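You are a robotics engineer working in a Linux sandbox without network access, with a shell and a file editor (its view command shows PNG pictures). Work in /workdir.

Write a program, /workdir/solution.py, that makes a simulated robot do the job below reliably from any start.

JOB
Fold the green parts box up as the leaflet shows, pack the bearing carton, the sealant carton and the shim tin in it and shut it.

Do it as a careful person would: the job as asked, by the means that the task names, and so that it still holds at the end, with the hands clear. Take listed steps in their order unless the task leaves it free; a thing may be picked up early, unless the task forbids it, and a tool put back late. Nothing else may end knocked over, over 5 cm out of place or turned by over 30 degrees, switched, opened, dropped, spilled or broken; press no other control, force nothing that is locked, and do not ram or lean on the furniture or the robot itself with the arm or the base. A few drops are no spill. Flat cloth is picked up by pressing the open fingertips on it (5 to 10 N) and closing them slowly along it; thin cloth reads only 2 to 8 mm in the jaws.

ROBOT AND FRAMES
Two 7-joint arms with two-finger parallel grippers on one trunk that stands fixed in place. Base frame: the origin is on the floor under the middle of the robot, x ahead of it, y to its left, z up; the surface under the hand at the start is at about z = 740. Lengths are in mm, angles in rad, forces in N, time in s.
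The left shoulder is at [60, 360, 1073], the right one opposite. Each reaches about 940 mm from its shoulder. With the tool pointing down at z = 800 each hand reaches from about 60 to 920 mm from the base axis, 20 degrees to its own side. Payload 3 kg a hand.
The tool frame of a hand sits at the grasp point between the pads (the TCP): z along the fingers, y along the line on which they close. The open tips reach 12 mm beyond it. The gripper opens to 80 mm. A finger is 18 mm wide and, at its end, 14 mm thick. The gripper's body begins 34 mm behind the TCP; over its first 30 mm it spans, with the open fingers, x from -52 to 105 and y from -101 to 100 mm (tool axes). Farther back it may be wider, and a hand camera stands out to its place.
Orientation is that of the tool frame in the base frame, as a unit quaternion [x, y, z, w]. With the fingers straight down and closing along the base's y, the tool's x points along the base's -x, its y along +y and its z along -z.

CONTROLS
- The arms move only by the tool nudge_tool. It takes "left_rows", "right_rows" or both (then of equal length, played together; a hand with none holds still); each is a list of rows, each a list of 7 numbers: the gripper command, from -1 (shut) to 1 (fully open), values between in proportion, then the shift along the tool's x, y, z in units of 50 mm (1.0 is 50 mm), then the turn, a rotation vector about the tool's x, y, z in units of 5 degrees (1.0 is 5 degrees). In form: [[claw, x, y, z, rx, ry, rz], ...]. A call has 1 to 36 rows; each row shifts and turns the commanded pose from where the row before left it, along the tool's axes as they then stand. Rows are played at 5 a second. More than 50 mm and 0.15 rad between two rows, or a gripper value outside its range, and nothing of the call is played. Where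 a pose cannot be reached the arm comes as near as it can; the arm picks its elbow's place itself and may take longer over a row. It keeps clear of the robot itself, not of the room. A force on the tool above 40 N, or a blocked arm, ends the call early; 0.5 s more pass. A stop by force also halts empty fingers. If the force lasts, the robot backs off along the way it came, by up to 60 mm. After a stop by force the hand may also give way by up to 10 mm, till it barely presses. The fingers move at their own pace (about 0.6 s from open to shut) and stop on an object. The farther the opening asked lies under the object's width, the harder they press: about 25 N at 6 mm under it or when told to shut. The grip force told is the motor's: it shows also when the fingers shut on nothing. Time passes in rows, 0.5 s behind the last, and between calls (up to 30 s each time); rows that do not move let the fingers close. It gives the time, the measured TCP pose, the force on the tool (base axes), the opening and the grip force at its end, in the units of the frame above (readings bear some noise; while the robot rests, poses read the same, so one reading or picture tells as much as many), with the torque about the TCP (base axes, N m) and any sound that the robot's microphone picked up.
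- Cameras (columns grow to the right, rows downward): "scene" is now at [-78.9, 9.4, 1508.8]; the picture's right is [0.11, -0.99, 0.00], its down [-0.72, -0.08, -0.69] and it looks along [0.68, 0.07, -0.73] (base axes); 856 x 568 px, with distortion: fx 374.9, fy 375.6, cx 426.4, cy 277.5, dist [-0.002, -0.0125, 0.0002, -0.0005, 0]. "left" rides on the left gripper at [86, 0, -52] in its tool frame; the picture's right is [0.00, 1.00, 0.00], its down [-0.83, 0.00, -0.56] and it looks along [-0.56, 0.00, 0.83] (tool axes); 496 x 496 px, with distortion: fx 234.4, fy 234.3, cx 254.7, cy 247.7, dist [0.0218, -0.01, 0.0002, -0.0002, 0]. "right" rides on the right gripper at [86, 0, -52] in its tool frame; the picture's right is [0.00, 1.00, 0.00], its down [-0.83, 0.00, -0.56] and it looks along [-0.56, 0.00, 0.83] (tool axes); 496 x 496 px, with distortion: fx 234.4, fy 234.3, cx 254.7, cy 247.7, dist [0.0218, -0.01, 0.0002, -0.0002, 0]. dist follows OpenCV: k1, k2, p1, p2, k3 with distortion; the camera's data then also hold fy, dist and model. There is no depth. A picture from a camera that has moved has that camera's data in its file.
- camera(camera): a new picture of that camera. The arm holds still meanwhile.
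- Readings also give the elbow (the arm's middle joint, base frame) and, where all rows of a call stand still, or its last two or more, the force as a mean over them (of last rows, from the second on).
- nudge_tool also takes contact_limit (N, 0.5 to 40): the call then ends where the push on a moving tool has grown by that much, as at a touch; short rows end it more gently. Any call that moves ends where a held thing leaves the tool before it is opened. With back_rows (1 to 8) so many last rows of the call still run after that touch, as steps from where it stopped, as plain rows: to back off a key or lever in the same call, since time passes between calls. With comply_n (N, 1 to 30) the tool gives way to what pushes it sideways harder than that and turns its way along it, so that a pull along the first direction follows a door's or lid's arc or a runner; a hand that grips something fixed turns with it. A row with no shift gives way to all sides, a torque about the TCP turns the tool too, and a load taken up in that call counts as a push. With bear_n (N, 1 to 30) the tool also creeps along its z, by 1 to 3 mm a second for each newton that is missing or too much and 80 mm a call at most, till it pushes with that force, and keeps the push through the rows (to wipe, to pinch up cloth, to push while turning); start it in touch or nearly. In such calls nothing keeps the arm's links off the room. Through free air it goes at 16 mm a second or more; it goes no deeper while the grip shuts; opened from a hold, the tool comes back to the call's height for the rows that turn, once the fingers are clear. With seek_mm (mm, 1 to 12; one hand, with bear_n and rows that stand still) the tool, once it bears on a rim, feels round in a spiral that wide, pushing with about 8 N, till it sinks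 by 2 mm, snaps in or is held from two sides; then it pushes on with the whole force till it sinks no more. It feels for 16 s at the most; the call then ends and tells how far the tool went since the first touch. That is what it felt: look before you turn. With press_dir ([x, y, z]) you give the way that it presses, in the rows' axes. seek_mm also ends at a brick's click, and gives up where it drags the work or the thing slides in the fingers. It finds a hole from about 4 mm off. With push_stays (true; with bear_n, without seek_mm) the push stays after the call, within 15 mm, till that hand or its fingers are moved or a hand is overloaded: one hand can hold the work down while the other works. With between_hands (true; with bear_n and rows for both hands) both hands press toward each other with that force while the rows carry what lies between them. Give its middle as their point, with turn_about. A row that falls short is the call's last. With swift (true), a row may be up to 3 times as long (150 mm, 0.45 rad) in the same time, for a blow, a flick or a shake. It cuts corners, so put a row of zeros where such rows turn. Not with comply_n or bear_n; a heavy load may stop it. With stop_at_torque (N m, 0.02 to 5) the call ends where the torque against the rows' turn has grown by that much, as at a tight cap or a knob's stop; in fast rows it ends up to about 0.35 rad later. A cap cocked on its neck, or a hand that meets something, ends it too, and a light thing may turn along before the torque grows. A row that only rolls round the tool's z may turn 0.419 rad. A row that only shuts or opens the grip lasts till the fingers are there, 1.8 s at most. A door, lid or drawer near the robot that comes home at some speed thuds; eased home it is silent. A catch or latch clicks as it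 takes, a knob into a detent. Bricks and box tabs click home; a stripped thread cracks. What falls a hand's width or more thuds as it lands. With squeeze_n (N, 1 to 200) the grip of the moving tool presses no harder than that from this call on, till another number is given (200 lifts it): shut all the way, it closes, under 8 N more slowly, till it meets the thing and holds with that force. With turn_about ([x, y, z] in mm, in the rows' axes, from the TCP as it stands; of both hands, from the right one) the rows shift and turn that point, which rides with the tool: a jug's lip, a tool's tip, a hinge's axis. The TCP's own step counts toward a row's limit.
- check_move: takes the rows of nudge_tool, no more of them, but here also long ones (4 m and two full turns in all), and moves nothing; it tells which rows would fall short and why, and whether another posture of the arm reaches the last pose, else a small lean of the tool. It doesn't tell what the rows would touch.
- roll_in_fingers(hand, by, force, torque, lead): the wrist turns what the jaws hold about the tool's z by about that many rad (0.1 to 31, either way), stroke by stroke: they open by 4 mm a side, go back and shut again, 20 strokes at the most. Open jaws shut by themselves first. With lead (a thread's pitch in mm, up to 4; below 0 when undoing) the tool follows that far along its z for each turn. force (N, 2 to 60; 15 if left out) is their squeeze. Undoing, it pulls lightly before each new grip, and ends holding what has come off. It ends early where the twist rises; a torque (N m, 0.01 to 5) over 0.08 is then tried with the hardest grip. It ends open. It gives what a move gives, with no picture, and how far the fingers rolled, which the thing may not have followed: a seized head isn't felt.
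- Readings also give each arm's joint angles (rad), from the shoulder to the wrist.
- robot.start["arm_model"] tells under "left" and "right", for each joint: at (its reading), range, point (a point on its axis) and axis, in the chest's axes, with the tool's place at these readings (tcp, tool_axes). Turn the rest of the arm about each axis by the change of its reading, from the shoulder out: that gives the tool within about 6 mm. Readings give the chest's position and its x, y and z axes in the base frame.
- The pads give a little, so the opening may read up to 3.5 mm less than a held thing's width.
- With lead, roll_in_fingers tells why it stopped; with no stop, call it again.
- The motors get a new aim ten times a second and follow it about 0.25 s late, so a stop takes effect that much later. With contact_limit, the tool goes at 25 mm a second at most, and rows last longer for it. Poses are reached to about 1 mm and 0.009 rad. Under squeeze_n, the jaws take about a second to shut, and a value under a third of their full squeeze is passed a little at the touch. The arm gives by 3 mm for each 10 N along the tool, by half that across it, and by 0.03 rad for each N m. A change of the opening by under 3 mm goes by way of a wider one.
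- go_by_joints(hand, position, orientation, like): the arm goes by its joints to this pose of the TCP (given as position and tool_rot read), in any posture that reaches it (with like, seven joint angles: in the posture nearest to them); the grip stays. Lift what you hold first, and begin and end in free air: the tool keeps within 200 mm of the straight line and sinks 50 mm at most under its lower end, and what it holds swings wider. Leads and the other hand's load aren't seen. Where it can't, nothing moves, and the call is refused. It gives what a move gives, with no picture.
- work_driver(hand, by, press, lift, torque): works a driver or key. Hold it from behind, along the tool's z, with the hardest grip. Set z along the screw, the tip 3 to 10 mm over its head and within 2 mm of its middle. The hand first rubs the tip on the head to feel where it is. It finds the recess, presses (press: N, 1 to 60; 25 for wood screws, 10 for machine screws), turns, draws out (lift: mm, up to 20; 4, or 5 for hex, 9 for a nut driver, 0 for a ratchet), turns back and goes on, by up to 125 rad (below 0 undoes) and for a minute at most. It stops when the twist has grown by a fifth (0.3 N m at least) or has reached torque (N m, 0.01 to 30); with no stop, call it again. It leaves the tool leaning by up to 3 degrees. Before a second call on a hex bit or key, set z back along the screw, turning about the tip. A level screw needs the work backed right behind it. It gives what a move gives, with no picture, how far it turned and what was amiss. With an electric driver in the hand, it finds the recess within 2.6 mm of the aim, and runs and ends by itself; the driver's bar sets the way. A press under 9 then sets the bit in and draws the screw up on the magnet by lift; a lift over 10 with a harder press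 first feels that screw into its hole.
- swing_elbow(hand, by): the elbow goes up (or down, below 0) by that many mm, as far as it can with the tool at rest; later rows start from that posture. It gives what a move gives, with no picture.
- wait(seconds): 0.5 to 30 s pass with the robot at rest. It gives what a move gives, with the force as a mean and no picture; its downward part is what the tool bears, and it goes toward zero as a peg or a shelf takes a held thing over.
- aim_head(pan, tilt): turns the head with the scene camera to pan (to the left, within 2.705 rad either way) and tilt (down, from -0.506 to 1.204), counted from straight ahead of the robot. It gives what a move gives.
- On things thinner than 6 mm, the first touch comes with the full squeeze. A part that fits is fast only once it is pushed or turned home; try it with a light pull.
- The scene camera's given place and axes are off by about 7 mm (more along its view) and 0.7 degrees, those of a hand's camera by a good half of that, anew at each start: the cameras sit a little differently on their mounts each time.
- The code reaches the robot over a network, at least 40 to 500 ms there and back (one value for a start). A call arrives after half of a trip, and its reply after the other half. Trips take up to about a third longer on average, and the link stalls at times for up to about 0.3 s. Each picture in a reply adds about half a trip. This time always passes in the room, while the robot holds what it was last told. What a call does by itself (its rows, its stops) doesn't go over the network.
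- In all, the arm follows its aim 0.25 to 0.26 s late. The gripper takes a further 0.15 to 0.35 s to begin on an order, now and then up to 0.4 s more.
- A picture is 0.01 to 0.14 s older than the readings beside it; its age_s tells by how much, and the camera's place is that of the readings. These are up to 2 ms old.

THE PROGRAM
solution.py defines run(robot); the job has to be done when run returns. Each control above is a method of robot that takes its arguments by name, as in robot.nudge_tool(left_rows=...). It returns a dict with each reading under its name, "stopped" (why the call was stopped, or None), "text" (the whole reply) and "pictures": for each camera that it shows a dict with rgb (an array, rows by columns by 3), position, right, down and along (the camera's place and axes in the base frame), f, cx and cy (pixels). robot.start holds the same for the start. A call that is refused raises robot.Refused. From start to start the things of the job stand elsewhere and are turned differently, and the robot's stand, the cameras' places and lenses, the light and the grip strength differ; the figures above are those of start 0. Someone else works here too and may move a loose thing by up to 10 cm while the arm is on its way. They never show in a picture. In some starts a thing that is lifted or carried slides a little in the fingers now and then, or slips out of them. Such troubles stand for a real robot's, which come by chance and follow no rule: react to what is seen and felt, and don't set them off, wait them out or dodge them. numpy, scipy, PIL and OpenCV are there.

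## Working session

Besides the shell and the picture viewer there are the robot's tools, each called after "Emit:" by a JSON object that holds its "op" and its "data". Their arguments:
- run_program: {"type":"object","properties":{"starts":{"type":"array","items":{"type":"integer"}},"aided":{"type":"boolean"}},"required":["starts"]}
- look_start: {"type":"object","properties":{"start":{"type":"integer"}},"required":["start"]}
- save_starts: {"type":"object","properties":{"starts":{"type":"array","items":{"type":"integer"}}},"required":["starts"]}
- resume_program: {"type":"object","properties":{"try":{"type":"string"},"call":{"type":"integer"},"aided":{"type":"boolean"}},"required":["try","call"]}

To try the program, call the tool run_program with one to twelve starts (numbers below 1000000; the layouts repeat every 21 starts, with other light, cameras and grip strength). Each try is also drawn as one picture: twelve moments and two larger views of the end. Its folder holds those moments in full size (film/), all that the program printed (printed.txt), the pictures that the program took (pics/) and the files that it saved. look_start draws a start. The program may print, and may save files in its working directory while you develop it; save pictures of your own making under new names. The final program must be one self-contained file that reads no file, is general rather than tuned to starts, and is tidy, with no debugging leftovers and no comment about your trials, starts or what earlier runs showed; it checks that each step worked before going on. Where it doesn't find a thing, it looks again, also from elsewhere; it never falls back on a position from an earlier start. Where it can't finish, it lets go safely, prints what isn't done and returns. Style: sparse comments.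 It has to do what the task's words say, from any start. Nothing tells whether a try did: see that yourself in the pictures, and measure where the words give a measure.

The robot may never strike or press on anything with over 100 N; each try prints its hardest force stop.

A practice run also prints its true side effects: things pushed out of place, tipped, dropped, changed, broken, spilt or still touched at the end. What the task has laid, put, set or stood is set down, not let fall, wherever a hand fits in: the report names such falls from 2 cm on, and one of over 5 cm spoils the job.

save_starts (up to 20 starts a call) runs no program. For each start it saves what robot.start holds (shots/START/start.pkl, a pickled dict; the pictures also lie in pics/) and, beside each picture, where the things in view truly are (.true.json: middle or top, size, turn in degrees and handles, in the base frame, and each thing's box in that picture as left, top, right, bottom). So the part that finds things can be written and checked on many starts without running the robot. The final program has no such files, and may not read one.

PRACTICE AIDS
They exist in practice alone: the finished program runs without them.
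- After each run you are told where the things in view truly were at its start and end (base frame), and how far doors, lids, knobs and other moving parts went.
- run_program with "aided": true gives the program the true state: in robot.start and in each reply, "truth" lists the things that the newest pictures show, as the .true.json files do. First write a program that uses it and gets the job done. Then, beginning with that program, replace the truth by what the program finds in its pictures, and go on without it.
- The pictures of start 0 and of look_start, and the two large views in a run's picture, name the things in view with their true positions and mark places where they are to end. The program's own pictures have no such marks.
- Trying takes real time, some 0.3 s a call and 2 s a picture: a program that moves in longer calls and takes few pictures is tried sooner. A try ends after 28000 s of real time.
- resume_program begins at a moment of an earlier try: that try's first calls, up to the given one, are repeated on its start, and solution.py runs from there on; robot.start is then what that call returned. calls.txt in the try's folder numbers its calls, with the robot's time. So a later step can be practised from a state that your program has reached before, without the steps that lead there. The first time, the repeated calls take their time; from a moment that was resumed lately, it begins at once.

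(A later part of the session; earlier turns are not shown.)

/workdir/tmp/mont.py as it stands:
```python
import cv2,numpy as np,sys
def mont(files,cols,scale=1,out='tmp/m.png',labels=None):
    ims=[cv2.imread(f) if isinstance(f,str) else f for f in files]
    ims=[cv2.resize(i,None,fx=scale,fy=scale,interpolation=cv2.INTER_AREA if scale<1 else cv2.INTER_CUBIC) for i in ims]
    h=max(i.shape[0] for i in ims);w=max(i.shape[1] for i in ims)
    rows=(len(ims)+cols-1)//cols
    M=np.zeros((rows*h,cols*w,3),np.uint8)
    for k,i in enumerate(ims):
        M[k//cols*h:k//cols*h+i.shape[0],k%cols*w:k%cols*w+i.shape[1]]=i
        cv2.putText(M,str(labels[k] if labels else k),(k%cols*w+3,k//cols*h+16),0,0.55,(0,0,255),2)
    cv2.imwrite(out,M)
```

```bash
cd /workdir; cat src/c_fold.py
```

```text
FINGER = np.array([(x, y * max(14, 14 - (z + 7) * 2 / 3), z) for x in (-9, 9) for y in (-1, 1) for z in np.arange(TIP, -26, -2)])


class Pusher:
    """Poses of the shut fingers at a crease: r is measured outward from it, z up from the table."""

    def __init__(self, origin, out, along, R, drift=0):
        self.origin, self.out, self.along, self.R, self.drift = origin, out, along, R, drift

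    def pose(self, r, z, roll=15, skew=0, corner=1):
        Q = turn(np.cross(UP, self.along), roll) * turn(np.cross(self.along, self.out), skew)
        side = corner * 14 * self.along
        return self.origin + r * self.out + z * UP + side - Q.apply(side - 9 * self.out - TIP * UP), Q * self.R, 0

    def on_flap(self, length, angle):
        r = length - 10
        if angle < 75:
            p, R, _ = self.pose(length * cosd(angle) - 2, length * sind(angle) - 12)
        else:
            p, R, _ = self.pose(r * cosd(angle), 1.5 + r * sind(angle) - 1.5 * cosd(angle))
        return p + np.interp(angle, [55, 90], [0, self.drift]) * self.along, R, 0


def arc(start, end, step=7):
    return np.linspace(start, end, int(abs(end - start) / step) + 2)[1:]


class Job:
    def __init__(self, robot):
        self.robot = robot
        self.arms = Arms(robot)
        self.box = None

    def locate(self, cams='scene'):
        T = TRUTH(self.robot, cams)
        if 'green parts box' not in T:
            T = TRUTH(self.robot, 'left right')
        b = T['green parts box']
        self.box = Frame(*b['centre'][:2], b['yaw'])

    def hold(self, hand, u, v, R, force=28, draw=0.1):
        arms, drop = self.arms, tip_drop(R)
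        arms.fly({hand: (self.box.point(u, v, drop + 12), R, 0)})
        p = self.box.point(u, v, drop + 3)
        arms.go(hand, p, R, step=4.5)
        # The arm gives outward under load; drawing it in cancels that.
        inward = np.append(SHOULDER[hand] - p[:2], 0)
        inward *= draw * force / np.linalg.norm(inward)
        arms.play({hand: [(p + inward * min(i / 4, 1), R) for i in range(9)]}, press=-UP, bear_n=force, push_stays=True)
        print('  hold', FORCE(self, hand))

    def let_go(self, hand):
        p, R = self.arms.aim[hand]
        self.arms.play({hand: [(p + 15 * UP, R), (p + 95 * UP, R)]}, free=True)

    def prise(self, hand, pusher, length, height, force=7):
        """Lift a flat flap by its edge: one corner of the fingertip starts it, the other steps under."""
        arms = self.arms
        arms.fly({hand: pusher.pose(length + 7, 8, 0, 5, -1)})
        arms.play({hand: [pusher.pose(length + 6, 2, 0, 5, -1)]}, step=3, free=True)
        arms.play({hand: [pusher.pose(length + 5, 0, 0, 5, -1), pusher.pose(length, 0, 0, 5, -1)]}, step=2.5)

        def reach(z):
            return np.sqrt(length ** 2 - z ** 2)
        path = [pusher.pose(length, 0, 0, 5, -1)] * 6
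        path += [pusher.pose(reach(z), z, np.degrees(np.arcsin(z / 28)), 5, -1) for z in np.linspace(0, 7.2, 7)[1:]]
        path += [pusher.pose(reach(7.2), 7.2, 15, skew, -1) for skew in (2.5, 0)]
        path += [pusher.pose(reach(7.2), 0, 15, skew) for skew in (-2.5, -5)]
        path += [pusher.pose(reach(z), z - 7.2, 15, -5) for z in np.linspace(9, height, 16)]
        arms.play({hand: path}, press=-pusher.out, bear_n=force)
        print('  prise', FORCE(self, hand), self.box.R.inv().apply(arms.pose(hand)[0] - path[-1][0]))

    def heave(self, hand, pusher, length, start, end, force, under=1.5):
        """Take a flap that stands a little off the table further up, with the finger well under its edge."""
        arms = self.arms
        arms.play({hand: [pusher.pose(length - 1, 12), pusher.pose(length + 4, under + 4), pusher.pose(length + 2, under)]}, step=8, free=True)
        path = [pusher.pose(length * cosd(a), under + length * (sind(a) - sind(start))) for a in np.linspace(start, end, 20)]
        arms.play({hand: path[:1]}, step=2)
        arms.play({hand: path[:1] * 6 + path[1:]}, press=-pusher.out, bear_n=force)
        SHOW(self, '  heave %s %s' % (FORCE(self, hand), self.box.R.inv().apply(arms.pose(hand)[0] - path[-1][0])), hand)

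    def fold_flap(self, hand, pusher, length, top):
        arms = self.arms
        self.prise(hand, pusher, length, 0.66 * length, 8.5)
        self.heave(hand, pusher, length, 14, 55, 6.8)
        arms.play({hand: [pusher.on_flap(length, a) for a in arc(56, top)]})
        arms.wait(8)
        SHOW(self, '  top %s' % FORCE(self, hand), hand)
        arms.play({hand: [pusher.on_flap(length, a) for a in arc(top, 75, 10)] + [pusher.on_flap(length, 50)]})
        arms.shift(hand, 55 * UP, free=True)

    def carry(self, goal):
        """Take the flat blank by its two ends and slide it to the goal."""
        arms = self.arms

        def ends(box, gap, z):
            goals = {}
            for hand, v, yaw in (('left', 386 + gap, -90), ('right', -217.5 - gap, 90)):
                R = box.tool(yaw, -15)
                goals[hand] = (box.point(10, v, z + tip_drop(R)), R, 0)
            return goals
        box = self.box
        arms.fly(ends(box, 10, 10))
        arms.play({h: [g] for h, g in ends(box, 10, 2).items()}, step=4, free=True)
        arms.play({h: [ends(box, 8, -0.5)[h], ends(box, -2.5, -0.5)[h]] for h in HANDS}, step=3)
        print('  squeeze', FORCE(self, 'left'), FORCE(self, 'right'))
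        way = goal.origin - box.origin
        n = int(np.linalg.norm(way) / 12 + abs(goal.yaw - box.yaw) / 2) + 2
        frames = [Frame(*(box.origin + t * way)[:2], box.yaw + t * (goal.yaw - box.yaw)) for t in np.linspace(0, 1, n)[1:]]
        arms.play({h: [ends(f, -2.5, -0.5)[h] for f in frames] for h in HANDS})
        print('  carried', FORCE(self, 'left'), FORCE(self, 'right'))
        arms.play({h: [ends(goal, 5, 0)[h]] for h in HANDS}, step=3)
        arms.play({h: [ends(goal, 8, 95)[h]] for h in HANDS}, free=True)

    def fold_side(self, su):
        box = self.box
        hand, other = HANDS if su > 0 else HANDS[::-1]
        yaws = {'left': -180, 'right': 0}
        self.arms.fly({hand: (box.point(su * 160, su * 60, 110), box.tool(yaws[hand]), 0)})
        if su > 0:
            self.hold(other, -30, -48, box.tool(0, 0, -20))
        else:
            self.hold(other, 30, 42, box.tool(-180, 14, 17), draw=0.16)
        pusher = Pusher(box.point(su * 91.5, su * 25), box.way(su, 0), box.way(0, su), box.tool(yaws[hand]), 20)
        self.fold_flap(hand, pusher, 53, 163)
        self.let_go(other)

    def fold_ear(self, hand, su, sv, top):
        box, arms = self.box, self.arms
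        R = box.tool(0, 0, sv * 20)
        hull = (box.R.inv() * R).apply(FINGER)

        def at(angle, height, spare=0):
            finger = hull[hull[:, 2] + tip_drop(R) + min(height, 18) < 54]
            swing = turn(UP, su * sv * angle)
            out = swing.apply([su, 0, 0])
            p = vec(su * 91.5, sv * 93, height + tip_drop(R)) + 42 * swing.apply([0, sv, 0])
            return box.point(*(p + (1.5 + spare - (finger @ out).min()) * out)), R, 0
        arms.fly({hand: at(-15, 14, 22)})
        arms.play({hand: [at(a, np.interp(a, [20, 100], [14, 18])) for a in arc(-15, top, 10)]}, contact_limit=10)
        arms.wait(4)
        SHOW(self, '  ear %s' % FORCE(self, hand), hand)
        path = [at(a, np.interp(a, [110, top], [14, 18])) for a in arc(top, 60, 10)]
        if sv < 0:
            path += [(box.point(su * u, v, 18 + tip_drop(R)), R) for u, v in ((114, -122), (114, -76), (103, -76), (99, -76), (99, -76), (110, -76))]
        arms.play({hand: path + [(path[-1][0] + 75 * UP, R)]}, step=14, free=True)

    def fold_ears(self, sv):
        box = self.box
        hand, other = HANDS if sv > 0 else HANDS[::-1]
        self.arms.fly({hand: (box.point(0, sv * 150, 120), box.tool(0, 0, sv * 20), 0)})
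        self.hold(other, 0, -180 if sv > 0 else 135, box.tool(sv * 90, 0, -sv * 10), 24)
        for su in (1, -1):
            self.fold_ear(hand, su, sv, 146)
        self.let_go(other)

    def raise_front(self):
        box, arms = self.box, self.arms
        arms.fly({'right': (box.point(0, -230, 110), box.tool(90), 0)})
        self.hold('left', 0, 50, box.tool(0), 22)
        pusher = Pusher(box.point(0, -96.5), box.way(0, -1), box.way(-1, 0), box.tool(90))
        self.prise('right', pusher, 111, 72, 4)
        self.heave('right', pusher, 111, 13, 55, 3.5, 6)
        arms.play({'right': [pusher.pose(110 * cosd(a) - 1.5, 110 * sind(a) - 20) for a in arc(56, 102, 5)]})
        SHOW(self, '  top %s' % FORCE(self, 'right'), 'right scene')
        arms.play({'right': [pusher.pose(110 * cosd(a), 110 * sind(a) - 20) for a in arc(100, 45, 8)] + [pusher.pose(105, 100)]})
        self.let_go('left')

    def roll_front(self):
        box, arms = self.box, self.arms
        R, wide = box.tool(0), 64

        def at(s, z, w=wide):
            """The inner finger's pad stands s inside the front crease, its tip z over the table."""
            return box.point(0, -96.5 + s - w / 2, z + TIP), R, w
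        arms.fly({'right': at(-110, 100)})
        self.hold('left', 0, 125, box.tool(-90, 0, 12), 24)
        path = [at(-105, 60)] + [at(108 * cosd(180 - a) - 16, 108 * sind(a) - 14) for a in arc(50, 90, 8)]
        path += [at(4 + 42 * cosd(a) - 14, 57 + 42 * sind(a)) for a in arc(80, 35, 10)]
        arms.play({'right': path}, step=12)
        arms.play({'right': [at(33, 72), at(39, 64), at(42, 56)]}, step=8)
        arms.play({'right': [at(43, 48), at(42, 40), at(38, 31), at(35, 27)]}, step=8)
        self.let_go('left')
        for w, z in ((44, 24), (28, 22), (14, 18)):
            arms.play({'right': [at(3.5 + w / 2, z, w)] * 2})
            arms.grip('right', w)
        arms.go('right', at(3.5, 17, 0)[0])
        print('  pinched', arms.grip('right', 0, 8))
        arms.go('right', at(3.5, 9, 0)[0], step=3)
        arms.go('right', at(3.5, -5, 0)[0], step=1)
        SHOW(self, '  pressed %s %s' % (FORCE(self, 'right'), arms.opening('right')), 'right')
        arms.go('right', at(3.5, 14, 0)[0], step=4)
        arms.grip('right', 60)
        arms.shift('right', 100 * UP, free=True)

    def take_front(self, u=0, lean=0):
        box, arms = self.box, self.arms
        R = box.tool(0, lean)
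        arms.fly({'right': (box.point(u, -93, 22 + tip_drop(R)), R, 36)})
        return arms.grip('right', 0)

    def release_front(self):
        self.arms.grip('right', 50)
        self.arms.shift('right', 80 * UP, free=True)

    def drag(self, goal):
        box, arms = self.box, self.arms
        self.take_front()
        grasp, R = box.local(arms.aim['right'][0]), box.R.inv() * arms.aim['right'][1]
        arms.go('right', goal.point(*grasp), goal.R * R, step=15)
        self.release_front()

    def fold_wing(self, su):
        box = self.box
        hand, other = HANDS if su > 0 else HANDS[::-1]
        R = box.tool(-180 if su > 0 else 0)
        self.arms.fly({hand: (box.point(su * 160, 245 + su * 70, 110), R, 0)})
        if su > 0:
            self.hold(other, -45, 225, box.tool(0, -10, -20))
        else:
            self.hold(other, 35, 272, box.tool(-180, 14, 20), draw=0.16)
        pusher = Pusher(box.point(su * 87.4, 278 if su > 0 else 228), box.way(su, 0), box.way(0, su), R, 10 if su > 0 else 4)
        self.fold_flap(hand, pusher, 44, 166)
        self.let_go(other)

    def fold_tuck(self):
        box, arms = self.box, self.arms
        arms.fly({'left': (box.point(0, 400, 110), box.tool(-90), 0)})
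        self.hold('right', 0, 200, box.tool(0, 0, -20))
        pusher = Pusher(box.point(0, 332.5), box.way(0, 1), box.way(1, 0), box.tool(-90))
        self.prise('left', pusher, 44.5, 29, 8.5)
        self.heave('left', pusher, 44.5, 14, 55, 6.8)
        R = box.tool(-90, 0, 12)

        def at(a):
            return box.point(0, 332.5 + 34 * cosd(a) + 1.5 * sind(a), 1.5 + 34 * sind(a)) - R.apply([-9, 0, TIP]), R, 0
        arms.play({'left': [pusher.on_flap(44.5, 68)] + [at(a) for a in arc(72, 112)]})
        arms.wait(4)
        arms.play({'left': [at(a) for a in arc(112, 40, 10)]})
        arms.shift('left', 70 * UP, free=True)
        self.let_go('right')

    def lid_pose(self, angle, reach):
        """The open left hand with its nearer finger on the lid, reach from the crease; angle 0 is flat open, 180 shut."""
        wall = min(angle - 9, 90)
        R = self.box.tool(0, 0, np.interp(angle, [45, 90], [35, 25]))
        normal = self.box.way(0, sind(angle), -cosd(angle))
        p = self.box.point(0, 96.5 + 53.1 * cosd(wall) + reach * cosd(angle), 1.5 + 53.1 * sind(wall) + reach * sind(angle))
        p = p + 1.5 * normal - R.apply([0, -54, TIP])
        return p + max(0, -R.apply([0, 14, 0]) @ normal) * normal, R, 80

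    def hold_tray(self):
        """Press the tray down with the right palm across both side walls."""
        arms, R = self.arms, self.box.tool(90, 0, -15)
        p = self.box.point(0, -62, 54.5) - R.apply([20, 0, -34])
        arms.fly({'right': (p + 10 * UP, R, 0)})
        arms.go('right', p + 3 * UP, step=3)
        arms.stay('right', 9, press=-UP, bear_n=24, push_stays=True)
        print('  palm', FORCE(self, 'right'), arms.pose('right')[0] - p)

    def lift_lid(self):
        """Lift the lid by its flap, kept taut so that the back wall's crease gives and not the lid's."""
        box, arms = self.box, self.arms

        def at(angle, flap, r=30):
            span = np.interp(angle, [0, 25, 70], [236, 235.5, 234.5])
            way = vec(0, 96.5, 1.5) + span * vec(0, cosd(angle), sind(angle)) + r * vec(0, cosd(angle + flap), sind(angle + flap))
            return box.point(*way), box.tool(0, 0, 90 - angle - flap)
        arms.fly({'left': (*at(0, 70, 70), 30)})
        self.hold_tray()
        arms.play({'left': [at(0, 70)]}, step=10)
        print('  pinch', arms.grip('left', 0), FORCE(self, 'left'))
        arms.play({'left': [at(a, np.interp(a, [0, 68], [70, 52])) for a in arc(0, 68, 4)]})
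        arms.wait(6)
        arms.play({'left': [at(a, np.interp(a, [45, 68], [65, 52])) for a in arc(68, 42, 4)]})
        arms.grip('left', 30)
        arms.play({'left': [at(42, 65, 75)]}, free=True)
        SHOW(self, '  rest', 'left scene')

    def raise_back(self):
        """Push the lid up from under its end till the back wall stands, and let it down again."""
        box, arms = self.box, self.arms
        arms.play({'left': [(box.point(0, 380, 230), box.tool(0, 0, 20), 80), self.lid_pose(20, 260), self.lid_pose(14, 210)]}, free=True)
        arms.play({'left': [self.lid_pose(a, 172) for a in arc(12, 101, 4)]}, contact_limit=10)
        arms.wait(10)
        SHOW(self, '  up %s' % FORCE(self, 'left'), 'left scene')
        arms.play({'left': [self.lid_pose(a, 172) for a in arc(101, 18, 5)]}, free=True)
        self.let_go('right')

    def shut_lid(self):
        box, arms = self.box, self.arms

        def lid(e):
            return self.lid_pose(180 - e, min(172, 82.5 / cosd(min(e, 89))))

        def flap(e, angle, r):
            R = box.tool(90, 0, -25)
            hinge = vec(0, 96.5 - 183 * cosd(e), 54.6 + 183 * sind(e))
            p = hinge + r * vec(0, -cosd(e - angle), sind(e - angle)) + 1.5 * vec(0, sind(e - angle), cosd(e - angle))
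            return box.point(*p) - R.apply([-9, 0, TIP]), R, 0
        self.take_front(-45, -15)
        arms.play({'left': [lid(e) for e in arc(162, 110, 5)]})
        SHOW(self, '  110 %s' % FORCE(self, 'left'), 'left scene')
        arms.play({'left': [lid(e) for e in arc(110, 80, 5)]})
        SHOW(self, '  80 %s' % FORCE(self, 'left'), 'left scene')
        arms.grip('right', 44)
        arms.play({'right': [(arms.aim['right'][0] + 45 * UP, arms.aim['right'][1]), (box.point(0, -200, 110), box.tool(45, 0, -12), 0), (box.point(0, -175, 105), box.tool(90, 0, -25), 0)]}, free=True)
        last = 80
        for e in (60, 52, 46, 40, 30, 18):
            arms.play({'left': [lid(a) for a in arc(last, e, 2)]}, contact_limit=12)
            SHOW(self, '  %d %s' % (e, FORCE(self, 'left')), 'left right')
            last = e
        arms.play({'right': [flap(18, a, 32) for a in arc(35, 104, 6)]}, contact_limit=10)
        SHOW(self, '  flap %s %s' % (FORCE(self, 'left'), FORCE(self, 'right')), 'left right')
        arms.play({'left': [lid(e) for e in arc(18, 11, 1)], 'right': [flap(e, 104, np.interp(e, [11, 18], [20, 32])) for e in arc(18, 11, 1)]})
        SHOW(self, '  in %s %s' % (FORCE(self, 'left'), FORCE(self, 'right')), 'left right')
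        arms.shift('right', box.way(0, -25, 30))
        SHOW(self, '  free %s' % FORCE(self, 'left'), 'left right')
        arms.play({'left': [lid(e) for e in arc(11, 0, 1)]}, contact_limit=12)
        SHOW(self, '  shut %s' % FORCE(self, 'left'), 'left right')
        arms.wait(10)
        arms.shift('left', box.way(0, 20, 80))
        SHOW(self, '  off', 'left right scene')
        arms.wait(20)
```

```bash
cd /workdir; cat src/d_pack.py src/m_main.py src/z_dbg.py build.sh
```

```text
class Block(Frame):
    """An upright block on the table: a thing to pack, or something to keep clear of."""

    def __init__(self, x, y, yaw, size):
        super().__init__(x, y, yaw)
        self.size = vec(*size)

    def gap(self, points):
        out = np.abs(self.local(points) - [0, 0, self.size[2] / 2]) - self.size / 2
        return (np.linalg.norm(np.maximum(out, 0), axis=1) + np.minimum(out[:, :2].max(axis=1), 0) * (out[:, 2] < 0)).min()

    def rim(self):
        t = np.linspace(-0.5, 0.5, 9)
        return self.origin + self.R.apply(np.array([(a, b, 0.1) for a in t for b in t if max(abs(a), abs(b)) == 0.5]) * self.size)


def hand_hull(width):
    fingers = [(x, s * (width / 2 + y), z) for x in (-9, 9) for s in (-1, 1) for y, z in ((0, TIP), (14, TIP), (14, -7), (26, -25))]
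    body = [(x, y, -34) for x in (-20, 20) for y in np.linspace(-102, 102, 9)]
    mounts = [(x, y, -46) for x in (-55, -35, 50, 72, 105) for y in (-15, 15)]
    wrist = [(r * cosd(a), r * sind(a), z) for r, z in ((50, -100), (60, -150), (140, -190)) for a in range(0, 360, 30)]
    return np.array(fingers + body + mounts + wrist, float)


def in_reach(hand, p, R, spare=5):
    """Whether the arm is long enough for this pose and the wrist has roll left."""
    axis = R.apply(UP)
    d = np.append(SHOULDER[hand], 1073) - (p - 207 * axis)
    along = d @ axis
    bearing = np.degrees(np.arctan2(-d[1], -d[0]))
    roll = wrap(yaw_and_lean(hand, R)[0] - bearing - (45 if hand == 'right' else -45))
    return np.hypot(along, np.linalg.norm(d - along * axis) - 88) < 719 - spare and abs(roll) < 154


class Packer:
    """Moves the three things."""
    SIZES = {'sealant carton': (115, 32, 21), 'bearing carton': (52, 52, 19), 'shim tin': (53, 53, 19)}
    PLACES = {'sealant carton': (42, 0), 'bearing carton': (-28, 30), 'shim tin': (-28, -36)}
    GRIP_Z = 8

    def __init__(self, arms):
        self.arms = arms
        self.things = {}
        self.fixed = []

    def find(self):
        T = TRUTH(self.arms.robot, 'scene right')
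        self.things.update({n: Block(*T[n]['centre'][:2], T[n]['yaw'], s) for n, s in self.SIZES.items() if n in T})

    def others(self, name):
        return [t for n, t in self.things.items() if n != name] + self.fixed

    def grasp(self, hand, name, thing, upright=False):
        """The best grasp (position, orientation, opening), or None."""
        length, width, _ = thing.size
        step = 15 if name == 'shim tin' else 90 if length == width else 180
        slack = 0 if name == 'shim tin' else length / 2 - 14
        inward = SHOULDER[hand] - thing.origin[:2]
        options = []
        for yaw in thing.yaw + np.arange(0, 360, step):
            x, y = vec(cosd(yaw), sind(yaw)), vec(-sind(yaw), cosd(yaw))
            x, y = x * np.sign(x @ inward), y * np.sign(y @ inward)
            for lean, side, off in [(0, 0, 0)] if upright else product((0, 10, 20, 28, 35, 40, 45), (0, 5, 9), {0, slack / 2, slack}):
                for spare in (26, 14):
                    cost = lean + 4 * side + off / 3 + (26 - spare) * 2 + abs(wrap(yaw - YAW_MID[hand])) / 30
                    options.append((cost, yaw, lean * x + side * y, np.append(off * x, 0), min(width + spare, 80)))
        for _, yaw, lean, off, opening in sorted(options, key=lambda o: o[0]):
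            R = attitude(yaw, lean)
            p = thing.origin + off + UP * (TIP + self.GRIP_Z if not lean.any() else 4 + tip_drop(R, opening))
            if in_reach(hand, p, R):
                hull = p + R.apply(hand_hull(opening))
                if hull[:, 2].min() > TABLE + 3.5 and all(t.gap(hull) > 4 for t in self.others(name)):
                    return p, R, opening

    def take(self, hand, name, grasp):
        arms = self.arms
        p, R, opening = grasp
        arms.fly({hand: (p + 22 * UP, R, opening)})
        if not arms.go(hand, p, step=4, contact_limit=6):
            return False
        return abs(arms.grip(hand, 0) - self.SIZES[name][1]) < 5

    def set_down(self, hand, p, name):
        arms = self.arms
        arms.go(hand, p + 14 * UP, step=12, free=True)
        touched = arms.touch(hand, -17 * UP, 2.5)
        print('  down', touched, arms.pose(hand)[0] - p, arms.force(hand))
        arms.grip(hand, self.SIZES[name][1] + 10)
        arms.shift(hand, 75 * UP, free=True)

    def pack(self, name, box):
        arms, thing = self.arms, self.things[name]
        grasp = self.grasp('right', name, thing, True)
        print(name, self.take('right', name, grasp), arms.opening('right'))
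        goal = box.point(*self.PLACES[name], 3 + TIP + self.GRIP_Z)
        arms.fly({'right': (goal + 62 * UP, box.tool(90), 0)}, over=73, step=25)
        self.set_down('right', goal, name)

    def spot(self, hand, name, grasp, zones):
        """Where to put a thing out of the way, within easy reach of the right hand: (block, turn) or None."""
        thing, others = self.things[name], self.others(name)
        options = []
        for x, y, spin in product(range(620, 810, 14), range(-286, 100, 13), (0, -30, 30, -60, 60, 90)):
            to = Block(x, y, thing.yaw + spin, thing.size)
            rim = to.rim()
            room = min(t.gap(rim) for t in others)
            parked = min(z.gap(rim) for z in zones) > 6
            if room > 18 and rim[:, 0].min() > 590 and rim[:, 1].min() > -305 and (parked or hand == 'left'):
                cost = np.linalg.norm(to.origin - thing.origin) + abs(spin) / 2 + 20 * max(0, 34 - room) + 1000 * (not parked)
                options.append((cost, to, spin))
        for _, to, spin in sorted(options, key=lambda o: o[0]):
            p, R = to.point(*thing.local(grasp[0])), turn(UP, spin) * grasp[1]
            hull = p + R.apply(hand_hull(thing.size[1] + 10))
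            if in_reach(hand, p, R) and all(t.gap(hull) > 4 for t in others) and self.grasp('right', name, to, True):
                return p, R

    def misplaced(self, zones):
        return [n for n, t in self.things.items() if min(z.gap(t.rim()) for z in zones) < 0 or not self.grasp('right', n, t, True)]

    def clear(self, zones):
        for _ in range(8):
            self.find()
            names = self.misplaced(zones)
            if not names:
                return
            for hand, name in product(HANDS[::-1], names):
                grasp = self.grasp(hand, name, self.things[name])
                goal = grasp and self.spot(hand, name, grasp, zones)
                if goal:
                    print('move', name, hand, grasp[0], yaw_and_lean(hand, grasp[1]), goal[0])
                    if self.take(hand, name, grasp):
                        self.arms.fly({hand: (goal[0] + 28 * UP, goal[1], 0)}, over=grasp[0][2] - TABLE - TIP + 28, step=25)
                        self.set_down(hand, goal[0], name)
                    else:
                        self.arms.grip(hand, 80)
                        self.arms.shift(hand, 80 * UP)
                    break


def work_zones(box, goal):
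    zones = [Block(635, 180, 0, (370, 680, 60))]
    for t in (0, 0.5):
        f = Frame(*(box.origin + t * (goal.origin - box.origin))[:2], box.yaw + t * (goal.yaw - box.yaw))
        zones += [Block(*f.point(0, 85)[:2], f.yaw, (300, 490, 60)), Block(*f.point(0, -190)[:2], f.yaw, (196, 110, 60))]
    return zones


def run(robot):
    job = Job(robot)
    job.locate()
    goal = Frame(640, 130, -2)
    packer = Packer(job.arms); packer.clear(work_zones(job.box, goal))
    job.locate()
    job.carry(goal); SHOW(job, 'carried'); job.locate()
    for su in (-1, 1):
        job.fold_side(su); SHOW(job, 'side', 'left right'); job.locate()
    for sv in (1, -1):
        job.fold_ears(sv); SHOW(job, 'ears', 'scene left right'); job.locate()
    job.raise_front(); SHOW(job, 'front', 'scene left right')
    job.locate(); job.roll_front(); SHOW(job, 'rolled', 'scene left right')
    HIDE.update(('LFE', 'RFE', 'IW', 'FW', 'WT', 'LS', 'RS', 'LBE', 'RBE'))
    job.locate(); job.drag(Frame(640, -30, -3)); job.locate()
    for su in (-1, 1):
        job.fold_wing(su); SHOW(job, 'wing', 'left right'); job.locate()
    job.fold_tuck(); SHOW(job, 'tuck', 'left right'); job.locate()
    job.drag(Frame(640, -10, 0)); job.locate()
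    job.lift_lid(); job.raise_back(); SHOW(job, 'lid', 'scene left right'); job.locate()
    for n in packer.SIZES:
        packer.find()
        if packer.grasp('right', n, packer.things[n], True): packer.pack(n, job.box)
    job.locate(); SHOW(job, 'packed', 'scene left right')
    job.shut_lid(); SHOW(job, 'end', 'scene left right')


np.set_printoptions(precision=1, suppress=True, linewidth=200)


def NOTE(arms):
    r = arms.reply; text = r['text']
    import json
    open('log.txt', 'a').write(json.dumps({k: (v if isinstance(v, (str, float, int, type(None))) else list(v)) for k, v in r.items() if k not in ('pictures', 'truth', 'chest axes')}) + '\n')
    known = ('stops so far', 't:', 'left_', 'right_', 'chest', 'head', 'left joints', 'right joints')
    for l in text.split('\n'):
        if not l.startswith(known) and 'as much as was asked' not in l: print('  !', l[:160])


def TRUTH(robot, cams='scene'):
    T = {}
    for c in cams.split():
        T.update({x['name'].replace('green parts box ', ''): x for x in robot.camera(camera=c).get('truth', [])})
    return T


HIDE = set()


def SHOW(job, tag='', cams='scene'):
    T = TRUTH(job.robot, cams)
    b = T.get('green parts box', {})
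    ab = lambda n: ''.join(w[0] for w in n.split()).upper()
    print(tag, *[int(x) for x in b.get('centre', [])], b.get('yaw'), b.get('tilt') or '', ' '.join(f"{ab(n)}={t['now']:.1f}" for n, t in T.items() if abs(t.get('now', 0)) > 0.6 and ab(n) not in HIDE))
    return T


def FORCE(job, h):
    return job.box.R.inv().apply(job.arms.force(h))
cd /workdir; cat src/a_core.py src/c_fold.py src/d_pack.py src/m_main.py src/z_dbg.py > solution.py; python3 -m py_compile solution.py
```

```bash
cd /workdir; ls runs | tail -5; awk '{print}' runs/034_start10/calls.txt | cut -c1-110 | sed -n '150,200p'; cat tmp/ll.py
```

```text
030_start10
031_start10
032_start10
033_start10
034_start10
150 368.8 s camera
151 370.8 s nudge_tool
152 373.2 s nudge_tool
153 374.7 s nudge_tool
154 375.0 s camera
155 375.5 s camera
156 376.0 s camera
157 376.5 s camera
158 378.8 s nudge_tool
159 380.8 s nudge_tool
160 382.4 s nudge_tool
161 385.5 s nudge_tool
162 387.8 s nudge_tool
163 389.1 s nudge_tool
164 389.4 s camera
165 392.3 s nudge_tool
166 396.7 s nudge_tool
167 397.9 s nudge_tool
168 400.6 s nudge_tool
169 403.0 s nudge_tool
170 404.3 s nudge_tool
171 406.0 s nudge_tool
172 413.2 s nudge_tool
173 414.9 s nudge_tool
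174 416.3 s nudge_tool
175 422.2 s nudge_tool
176 422.6 s camera
177 427.1 s nudge_tool
178 435.9 s wait
179 436.3 s camera
180 440.3 s nudge_tool
181 441.6 s nudge_tool
182 443.0 s nudge_tool
183 443.3 s camera
184 443.8 s camera
185 444.3 s camera
186 446.9 s nudge_tool
187 449.8 s nudge_tool
188 451.3 s nudge_tool
189 453.9 s nudge_tool
190 456.3 s nudge_tool
191 457.8 s nudge_tool
192 459.3 s nudge_tool
193 466.5 s nudge_tool
194 468.4 s nudge_tool
195 469.9 s nudge_tool
196 475.7 s nudge_tool
197 476.1 s camera
198 480.3 s nudge_tool
199 489.1 s wait
200 489.5 s camera
import json,sys,numpy as np
np.set_printoptions(precision=1,suppress=True,linewidth=220)
L=[json.loads(l) for l in open(sys.argv[1]+'/log.txt')]
a,b=float(sys.argv[2]),float(sys.argv[3])
for r in L:
    if a<=r['t']<=b:
        print('t%.0f'%r['t'],*[' '.join([h[0].upper(),str(np.array(r[h+'_position'])),str(np.array(r[h+'_force'])),'w%.0f'%r[h+'_grip_width']]) for h in('left','right')],'STOP' if r['stopped'] else '')
```

```bash
cd /workdir; cat runs/034_start10/printed.txt | cut -c1-170 | head -90
```

```text
move sealant carton right [827.8  -4.5 759.3] (np.float64(-14.0), array([-27.2,   6.8])) [ 609.5 -276.2  759.3]
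move sealant carton right [772.8 -48.1 760.5] (np.float64(-13.000000000000014), array([-0., -0.])) [ 615.1 -255.2  760.5]
  down True [0.8 1.1 0.3] [ 0.  -0.3 -0.8]
  squeeze [0.  2.1 0.4] [ 0.5 -2.2  0.3]
  carried [0.1 3.9 0.6] [ 0.2 -1.1  1.5]
carried 641 129 742 -2.0  
  hold [-2.9 -0.1 28. ]
  prise [-5.3 -1.5 -1.4] [-0.1 -1.4 -2.2]
  heave [-6.2 -1.5 -0.4] [-2.7 -0.4 -0.6] 643 129 741 -1.0  LS=49.5
  top [-1.2 -0.1 11.9] 645 127 741 2.0  LS=147.5 LFE=-29.4 LBE=-30.7
side 643 127 741 2.0  LS=87.3 LFE=-14.0 LBE=-14.7
  hold [-4.  -3.4 28.3]
  prise [ 4.  -1.3 -2.8] [-0.4  0.9  0.6]
  heave [ 4.4 -0.8 -1.5] [-1.6  1.1 -0.2] 642 128 741 2.0  RS=56.5 LS=87.3 LFE=-14.0 LBE=-14.7
  top [ 0.7 -3.8 12.7] 641 129 741 3.0  RS=147.4 RBE=-29.6 LS=87.3 LFE=-14.0 RFE=-30.4 LBE=-14.7
side 640 128 741 3.0  RS=87.3 LS=87.3 LFE=-14.0 RBE=-14.1 RFE=-14.4 LBE=-14.6
  hold [-4.8 -1.7 24.3]
  ear [-0.8  0.2  0.1] 636 128 742 4.0  RBE=149.0 RS=86.2 RFE=-14.4 LFE=-14.0 LS=87.2 LBE=-14.6
  ear [1.1 0.2 0. ] 636 128 742 4.0  LBE=139.1 LS=88.1 RBE=86.8 RFE=-14.4 LFE=-13.9 RS=84.2
ears 636 128 742 4.0  LBE=80.9 LFE=-13.9 RFE=-14.4 RBE=86.8 LS=86.5
  hold [-3.1  1.2 24.2]
  ear [-0.1  0.7  0.2] 636 128 741 4.0  RFE=143.6 RBE=86.8 LBE=80.9 RS=87.2
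  ear [-0.  -0.5  0.7] 636 127 741 4.0  LFE=143.4 RBE=86.8 LBE=80.8 LS=87.0 RFE=83.5
ears 637 128 742 4.0  LFE=83.4 LBE=80.8 RBE=86.8 LS=87.9 RS=87.9
  hold [-4.8  1.5 22.4]
  prise [-1.4 -3.5 -0.6] [-1.7 -4.5  0.1]
  heave [-1.3 -1.1 -0.6] [  0.8 -15.1   0.6] 638 128 741 5.0  IW=7.3 WT=8.3 RBE=86.8 LBE=80.8 FW=37.1 LS=87.9 RS=87.8 LFE=83.4 RFE=83.5
  top [ 2.  -0.   3.8] 638 128 741 5.0  IW=16.4 WT=36.2 RBE=86.7 FW=82.0 LBE=80.8 LFE=88.5 RFE=88.5 LS=85.6 RS=85.7
front 638 128 741 5.0  IW=6.5 WT=17.2 RBE=86.7 LBE=80.8 LS=85.6 RS=85.7 FW=40.6 LFE=83.4 RFE=83.6
  hold [-3.1 -1.1 23.8]
  ! stopped in row 2 (right hand): the held thing left the tool; the commanded pose is now the measured one
  pinched 9.3
  pressed [-8.2 -6.3 28.6] 9.9 638 130 742 5.0  FW=90.0 IW=105.9 WT=73.1 RFE=89.6 LFE=89.6 LBE=80.1 RBE=86.0 RS=88.5 LS=88.5
rolled 636 127 742 5.0  WT=71.7 IW=107.2 LBE=80.1 FW=89.8 RBE=86.0 RFE=89.6 LFE=89.6 RS=88.6 LS=88.6
  ! right hand out of reach, approached as far as the arm can: row 9 (row 9: the arm would meet the other arm; short by 17.0 mm and 0.0 rad)
  hold [-0.4 -1.  27.1]
  prise [-6.7 -1.4 -3. ] [-5.9 -1.6 -4.5]
  heave [0.1 0.9 0.2] [54.6  0.1 -0.5] 642 -16 742 -3.0  LLW=5.0 RLW=0.7
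  top [ 0.3 -0.6 -1.1] 642 -16 742 -3.0  LLW=5.0 RLW=0.7
wing 640 -16 742 -2.0  LLW=5.0
  hold [-2.7 -3.8 27.3]
  prise [ 6.9  2.1 -3.3] [4.9 2.2 0.5]
  heave [ 5.2  0.3 -0.9] [ 7.7 -0.8  0.9] 646 -14 742 -1.0  RLW=42.8 LLW=5.0
  top [-2.  -0.9  5.6] 654 -12 742 1.0  RLW=160.3 LLW=5.1
wing 653 -13 742 2.0  RLW=95.6 LLW=5.1
  hold [-7.3 -2.6 29.8]
  prise [-2.3  7.4  0.9] [-0.7  0.5  0.1]
  heave [ 1.1  4.5 -0.1] [0.1 4.  0.1] 654 -13 742 2.0  LF=50.0 RLW=95.5 LLW=5.1
tuck 652 -15 742 2.0  LF=64.8 RLW=95.5 LLW=5.1
  ! stopped in row 12 (right hand): the force on the tool passed its limit at 40 N (the readings are from after the stop); the commanded pose is now the measured on
  palm [-1.1 -4.  25.4] [ 3.2 -1.9 -3.1]
  pinch 2.5 [1.3 2.9 0.4]
  rest 639 50 741 0.0  BW=18.6 LF=64.9 RLW=95.4 L=-1.9 LLW=5.2
  ! stopped in row 12 (left hand): the force on the tool passed its limit at 40 N (the readings are from after the stop); the commanded pose is now the measured one
  up [-1.2 -1.8  2.9] 639 50 741 0.0  LF=64.9 BW=18.8 L=-1.9 RLW=95.4 LLW=5.2
lid 638 36 742 0.0  LF=62.2 L=-4.1 RLW=95.4
sealant carton True 31.4
  down True [-0.3  1.  -0.5] [ 0.3  0.4 -0.1]
bearing carton True 51.4
  down True [ 0.1  1.  -1.3] [ 0.8 -0.7  0.3]
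shim tin True 52.1
  down True [-1.  -0.2  0.2] [ 0.3  0.3 -0.7]
packed 643 57 741 2.0  LF=60.7 L=-3.0 RLW=95.4 LLW=5.2
  110 [-0.1  0.1 -0.3] 644 58 741 2.0  LF=60.7 L=-2.8 RLW=95.4
  80 [ 0.3 -0.  -0.1] 644 58 741 2.0  BW=12.4 L=-2.8
  60 [-0.1  0.2  0.7] 644 58 741 2.0  BW=12.5 L=-2.8
  52 [ 0.6 -0.5 -0.3] 644 58 741 2.0  BW=12.5 L=-2.8
  46 [ 0.7  0.2 -1.1] 644 58 741 2.0  BW=12.5 L=-2.8
  40 [ 0.1  0.1 -0.2] 644 58 741 2.0  BW=12.5 L=-2.8
  30 [ 0.2 -0.1  0.8] 644 58 741 2.0  BW=12.5 L=-2.8
  18 [-1.  -0.6  0. ] 644 58 741 2.0  BW=12.5 L=-2.8
  flap [ 0.2 -0.7  0.5] [-0.2  0.1  0.6] 644 58 741 2.0  BW=12.5 L=-2.8
  in [-0.4  0.9 -1. ] [-0.2 -0.2  0.3] 644 58 741 2.0  BW=12.5 L=-2.8
  free [-0.6  0.5  0.6] 644 58 741 2.0  BW=12.5 L=-2.8
  shut [ 0.3 -0.3  0.3] 644 58 741 2.0  BW=12.5 L=-2.8
  off 644 58 741 2.0  BW=12.5 L=-2.8
end 644 58 741 2.0  BW=12.5 L=-2.8
```

```bash
cd /workdir; sed -n '140,150p' runs/034_start10/calls.txt; python3 tmp/ll.py runs/034_start10 355 376; ls runs/034_start10 | head -20; python3 - <<'E'
import sys; sys.path.insert(0,'tmp')
from mont import mont
import inspect; print(inspect.getsource(mont))
E
```

```text
140 350.9 s nudge_tool
141 352.6 s nudge_tool
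142 354.3 s nudge_tool
143 356.1 s nudge_tool
144 358.3 s nudge_tool
145 359.9 s nudge_tool
146 361.7 s nudge_tool
147 363.4 s nudge_tool
148 364.8 s nudge_tool
149 368.5 s nudge_tool
150 368.8 s camera
t356 L [623.9 254.4 837.6] [0.3 0.2 0.4] w0 R [646.4  34.5 772.2] [0.  0.9 1.2] w13 STOP
t358 L [623.9 254.4 837.6] [0.1 0.  0.1] w0 R [646.3  34.6 772.4] [-0.4 -0.3 -0.3] w13 
t360 L [623.9 254.4 837.7] [-1.1 -0.3  0.1] w0 R [646.6  35.8 770.5] [-0.5 -0.8  2.7] w17 
t362 L [623.9 254.4 837.7] [-0.7 -0.6 -0.1] w0 R [646.6  35.5 770. ] [-0.6 -1.2  1.8] w9 
t363 L [623.9 254.4 837.6] [-0.5  0.   0.8] w0 R [646.6  35.5 770.2] [-0.2 -0.7  2.2] w9 
t365 L [623.8 254.3 837.8] [ 0.8 -0.1  0.4] w0 R [647.5  36.3 764.9] [ 0.5 -1.8  7.9] w9 
t368 L [623.6 254.3 838.4] [ 0.3  0.2 -0.4] w0 R [647.9  37.  763.5] [-7.6 -7.  28.6] w10 
t371 L [624.  254.3 837.9] [ 0.6 -0.2 -1.3] w0 R [645.5  35.5 766. ] [-0.2 -0.4 -0.1] w10 
t373 L [623.9 254.2 837.9] [ 0.7 -0.2 -0.5] w0 R [645.6  35.3 766.5] [0.9 0.1 0.7] w59 
t375 L [624.1 254.3 837.7] [-0.3  0.3 -0.4] w0 R [646.1  36.2 866.8] [-0.7  1.1  0.3] w59 
calls.txt
film
film.png
log.txt
pics
printed.txt
solution.py
def mont(files,cols,scale=1,out='tmp/m.png',labels=None):
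    ims=[cv2.imread(f) if isinstance(f,str) else f for f in files]
    ims=[cv2.resize(i,None,fx=scale,fy=scale,interpolation=cv2.INTER_AREA if scale<1 else cv2.INTER_CUBIC) for i in ims]
    h=max(i.shape[0] for i in ims);w=max(i.shape[1] for i in ims)
    rows=(len(ims)+cols-1)//cols
    M=np.zeros((rows*h,cols*w,3),np.uint8)
    for k,i in enumerate(ims):
        M[k//cols*h:k//cols*h+i.shape[0],k%cols*w:k%cols*w+i.shape[1]]=i
        cv2.putText(M,str(labels[k] if labels else k),(k%cols*w+3,k//cols*h+16),0,0.55,(0,0,255),2)
    cv2.imwrite(out,M)
```

```bash
cd /workdir; grep -h -m2 -i click runs/029_start10/log.txt | python3 -c "
import sys,json
for l in sys.stdin:
    r=json.loads(l); print(list(r)); print(r['text'][:300]); print({k:v for k,v in r.items() if 'hear' in k or 'sound' in k})"; grep -n "lid_pose\|def raise_back\|def lift" -A0 runs/033_start10/solution.py; sed -n '/def lid_pose/,/def hold_tray/p' runs/033_start10/solution.py
```

```text
['stopped', 'text', 't', 'left_position', 'left_tool_rot', 'left_force', 'left_mean force', 'left_ft_torque', 'left_grip_width', 'left_grasp_force', 'left_joint angles', 'left_elbow', 'right_position', 'right_tool_rot', 'right_force', 'right_mean force', 'right_ft_torque', 'right_grip_width', 'right_grasp_force', 'right_joint angles', 'right_elbow', "right joints allow a turn about the tool's z of", 'chest position', 'head pan, tilt', 'heard']
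t: 323.5
left_position: [630.3, 254.1, 839.5]
left_tool_rot: [0.686, 0.72, -0.072, 0.076]
left_force: [0.8, 0.1, -0.9]
left_mean force: [-0.14, -0.01, 0.05]
left_ft_torque: [-0.02, -0.01, -0.02]
left_grip_width: 0.1
left_grasp_force: 28.2
left_joint angles: [-0.148, 0.466, 0.3, 2.135, 0.145, 0.531, 
{'heard': 'click, click'}
434:    def lid_pose(self, angle, reach, lean):
--
452:    def lift_lid(self):
--
475:    def raise_back(self):
--
499:        arms.play({'left': [(box.point(0, 390, 150), box.tool(-45, 0, 35), 80), self.lid_pose(20, 240, 35)]}, free=True)
--
506:            return self.lid_pose(180 - e, min(171, 82.5 / cosd(min(e, 89))), np.interp(e, [90, 135], [25, 35]))
    def lid_pose(self, angle, reach, lean):
        """The open left hand with its nearer finger on the lid, reach from the crease; angle 0 is flat open, 180 shut."""
        wall = min(angle - 6, 90)
        R = self.box.tool(0, 0, lean)
        normal = self.box.way(0, sind(angle), -cosd(angle))
        p = self.box.point(0, 96.5 + 53.1 * cosd(wall) + reach * cosd(angle), 1.5 + 53.1 * sind(wall) + reach * sind(angle))
        p = p + 1.5 * normal - R.apply([0, -54, TIP])
        return p + max(0, -R.apply([0, 14, 0]) @ normal) * normal, R, 80

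    def hold_tray(self):
```

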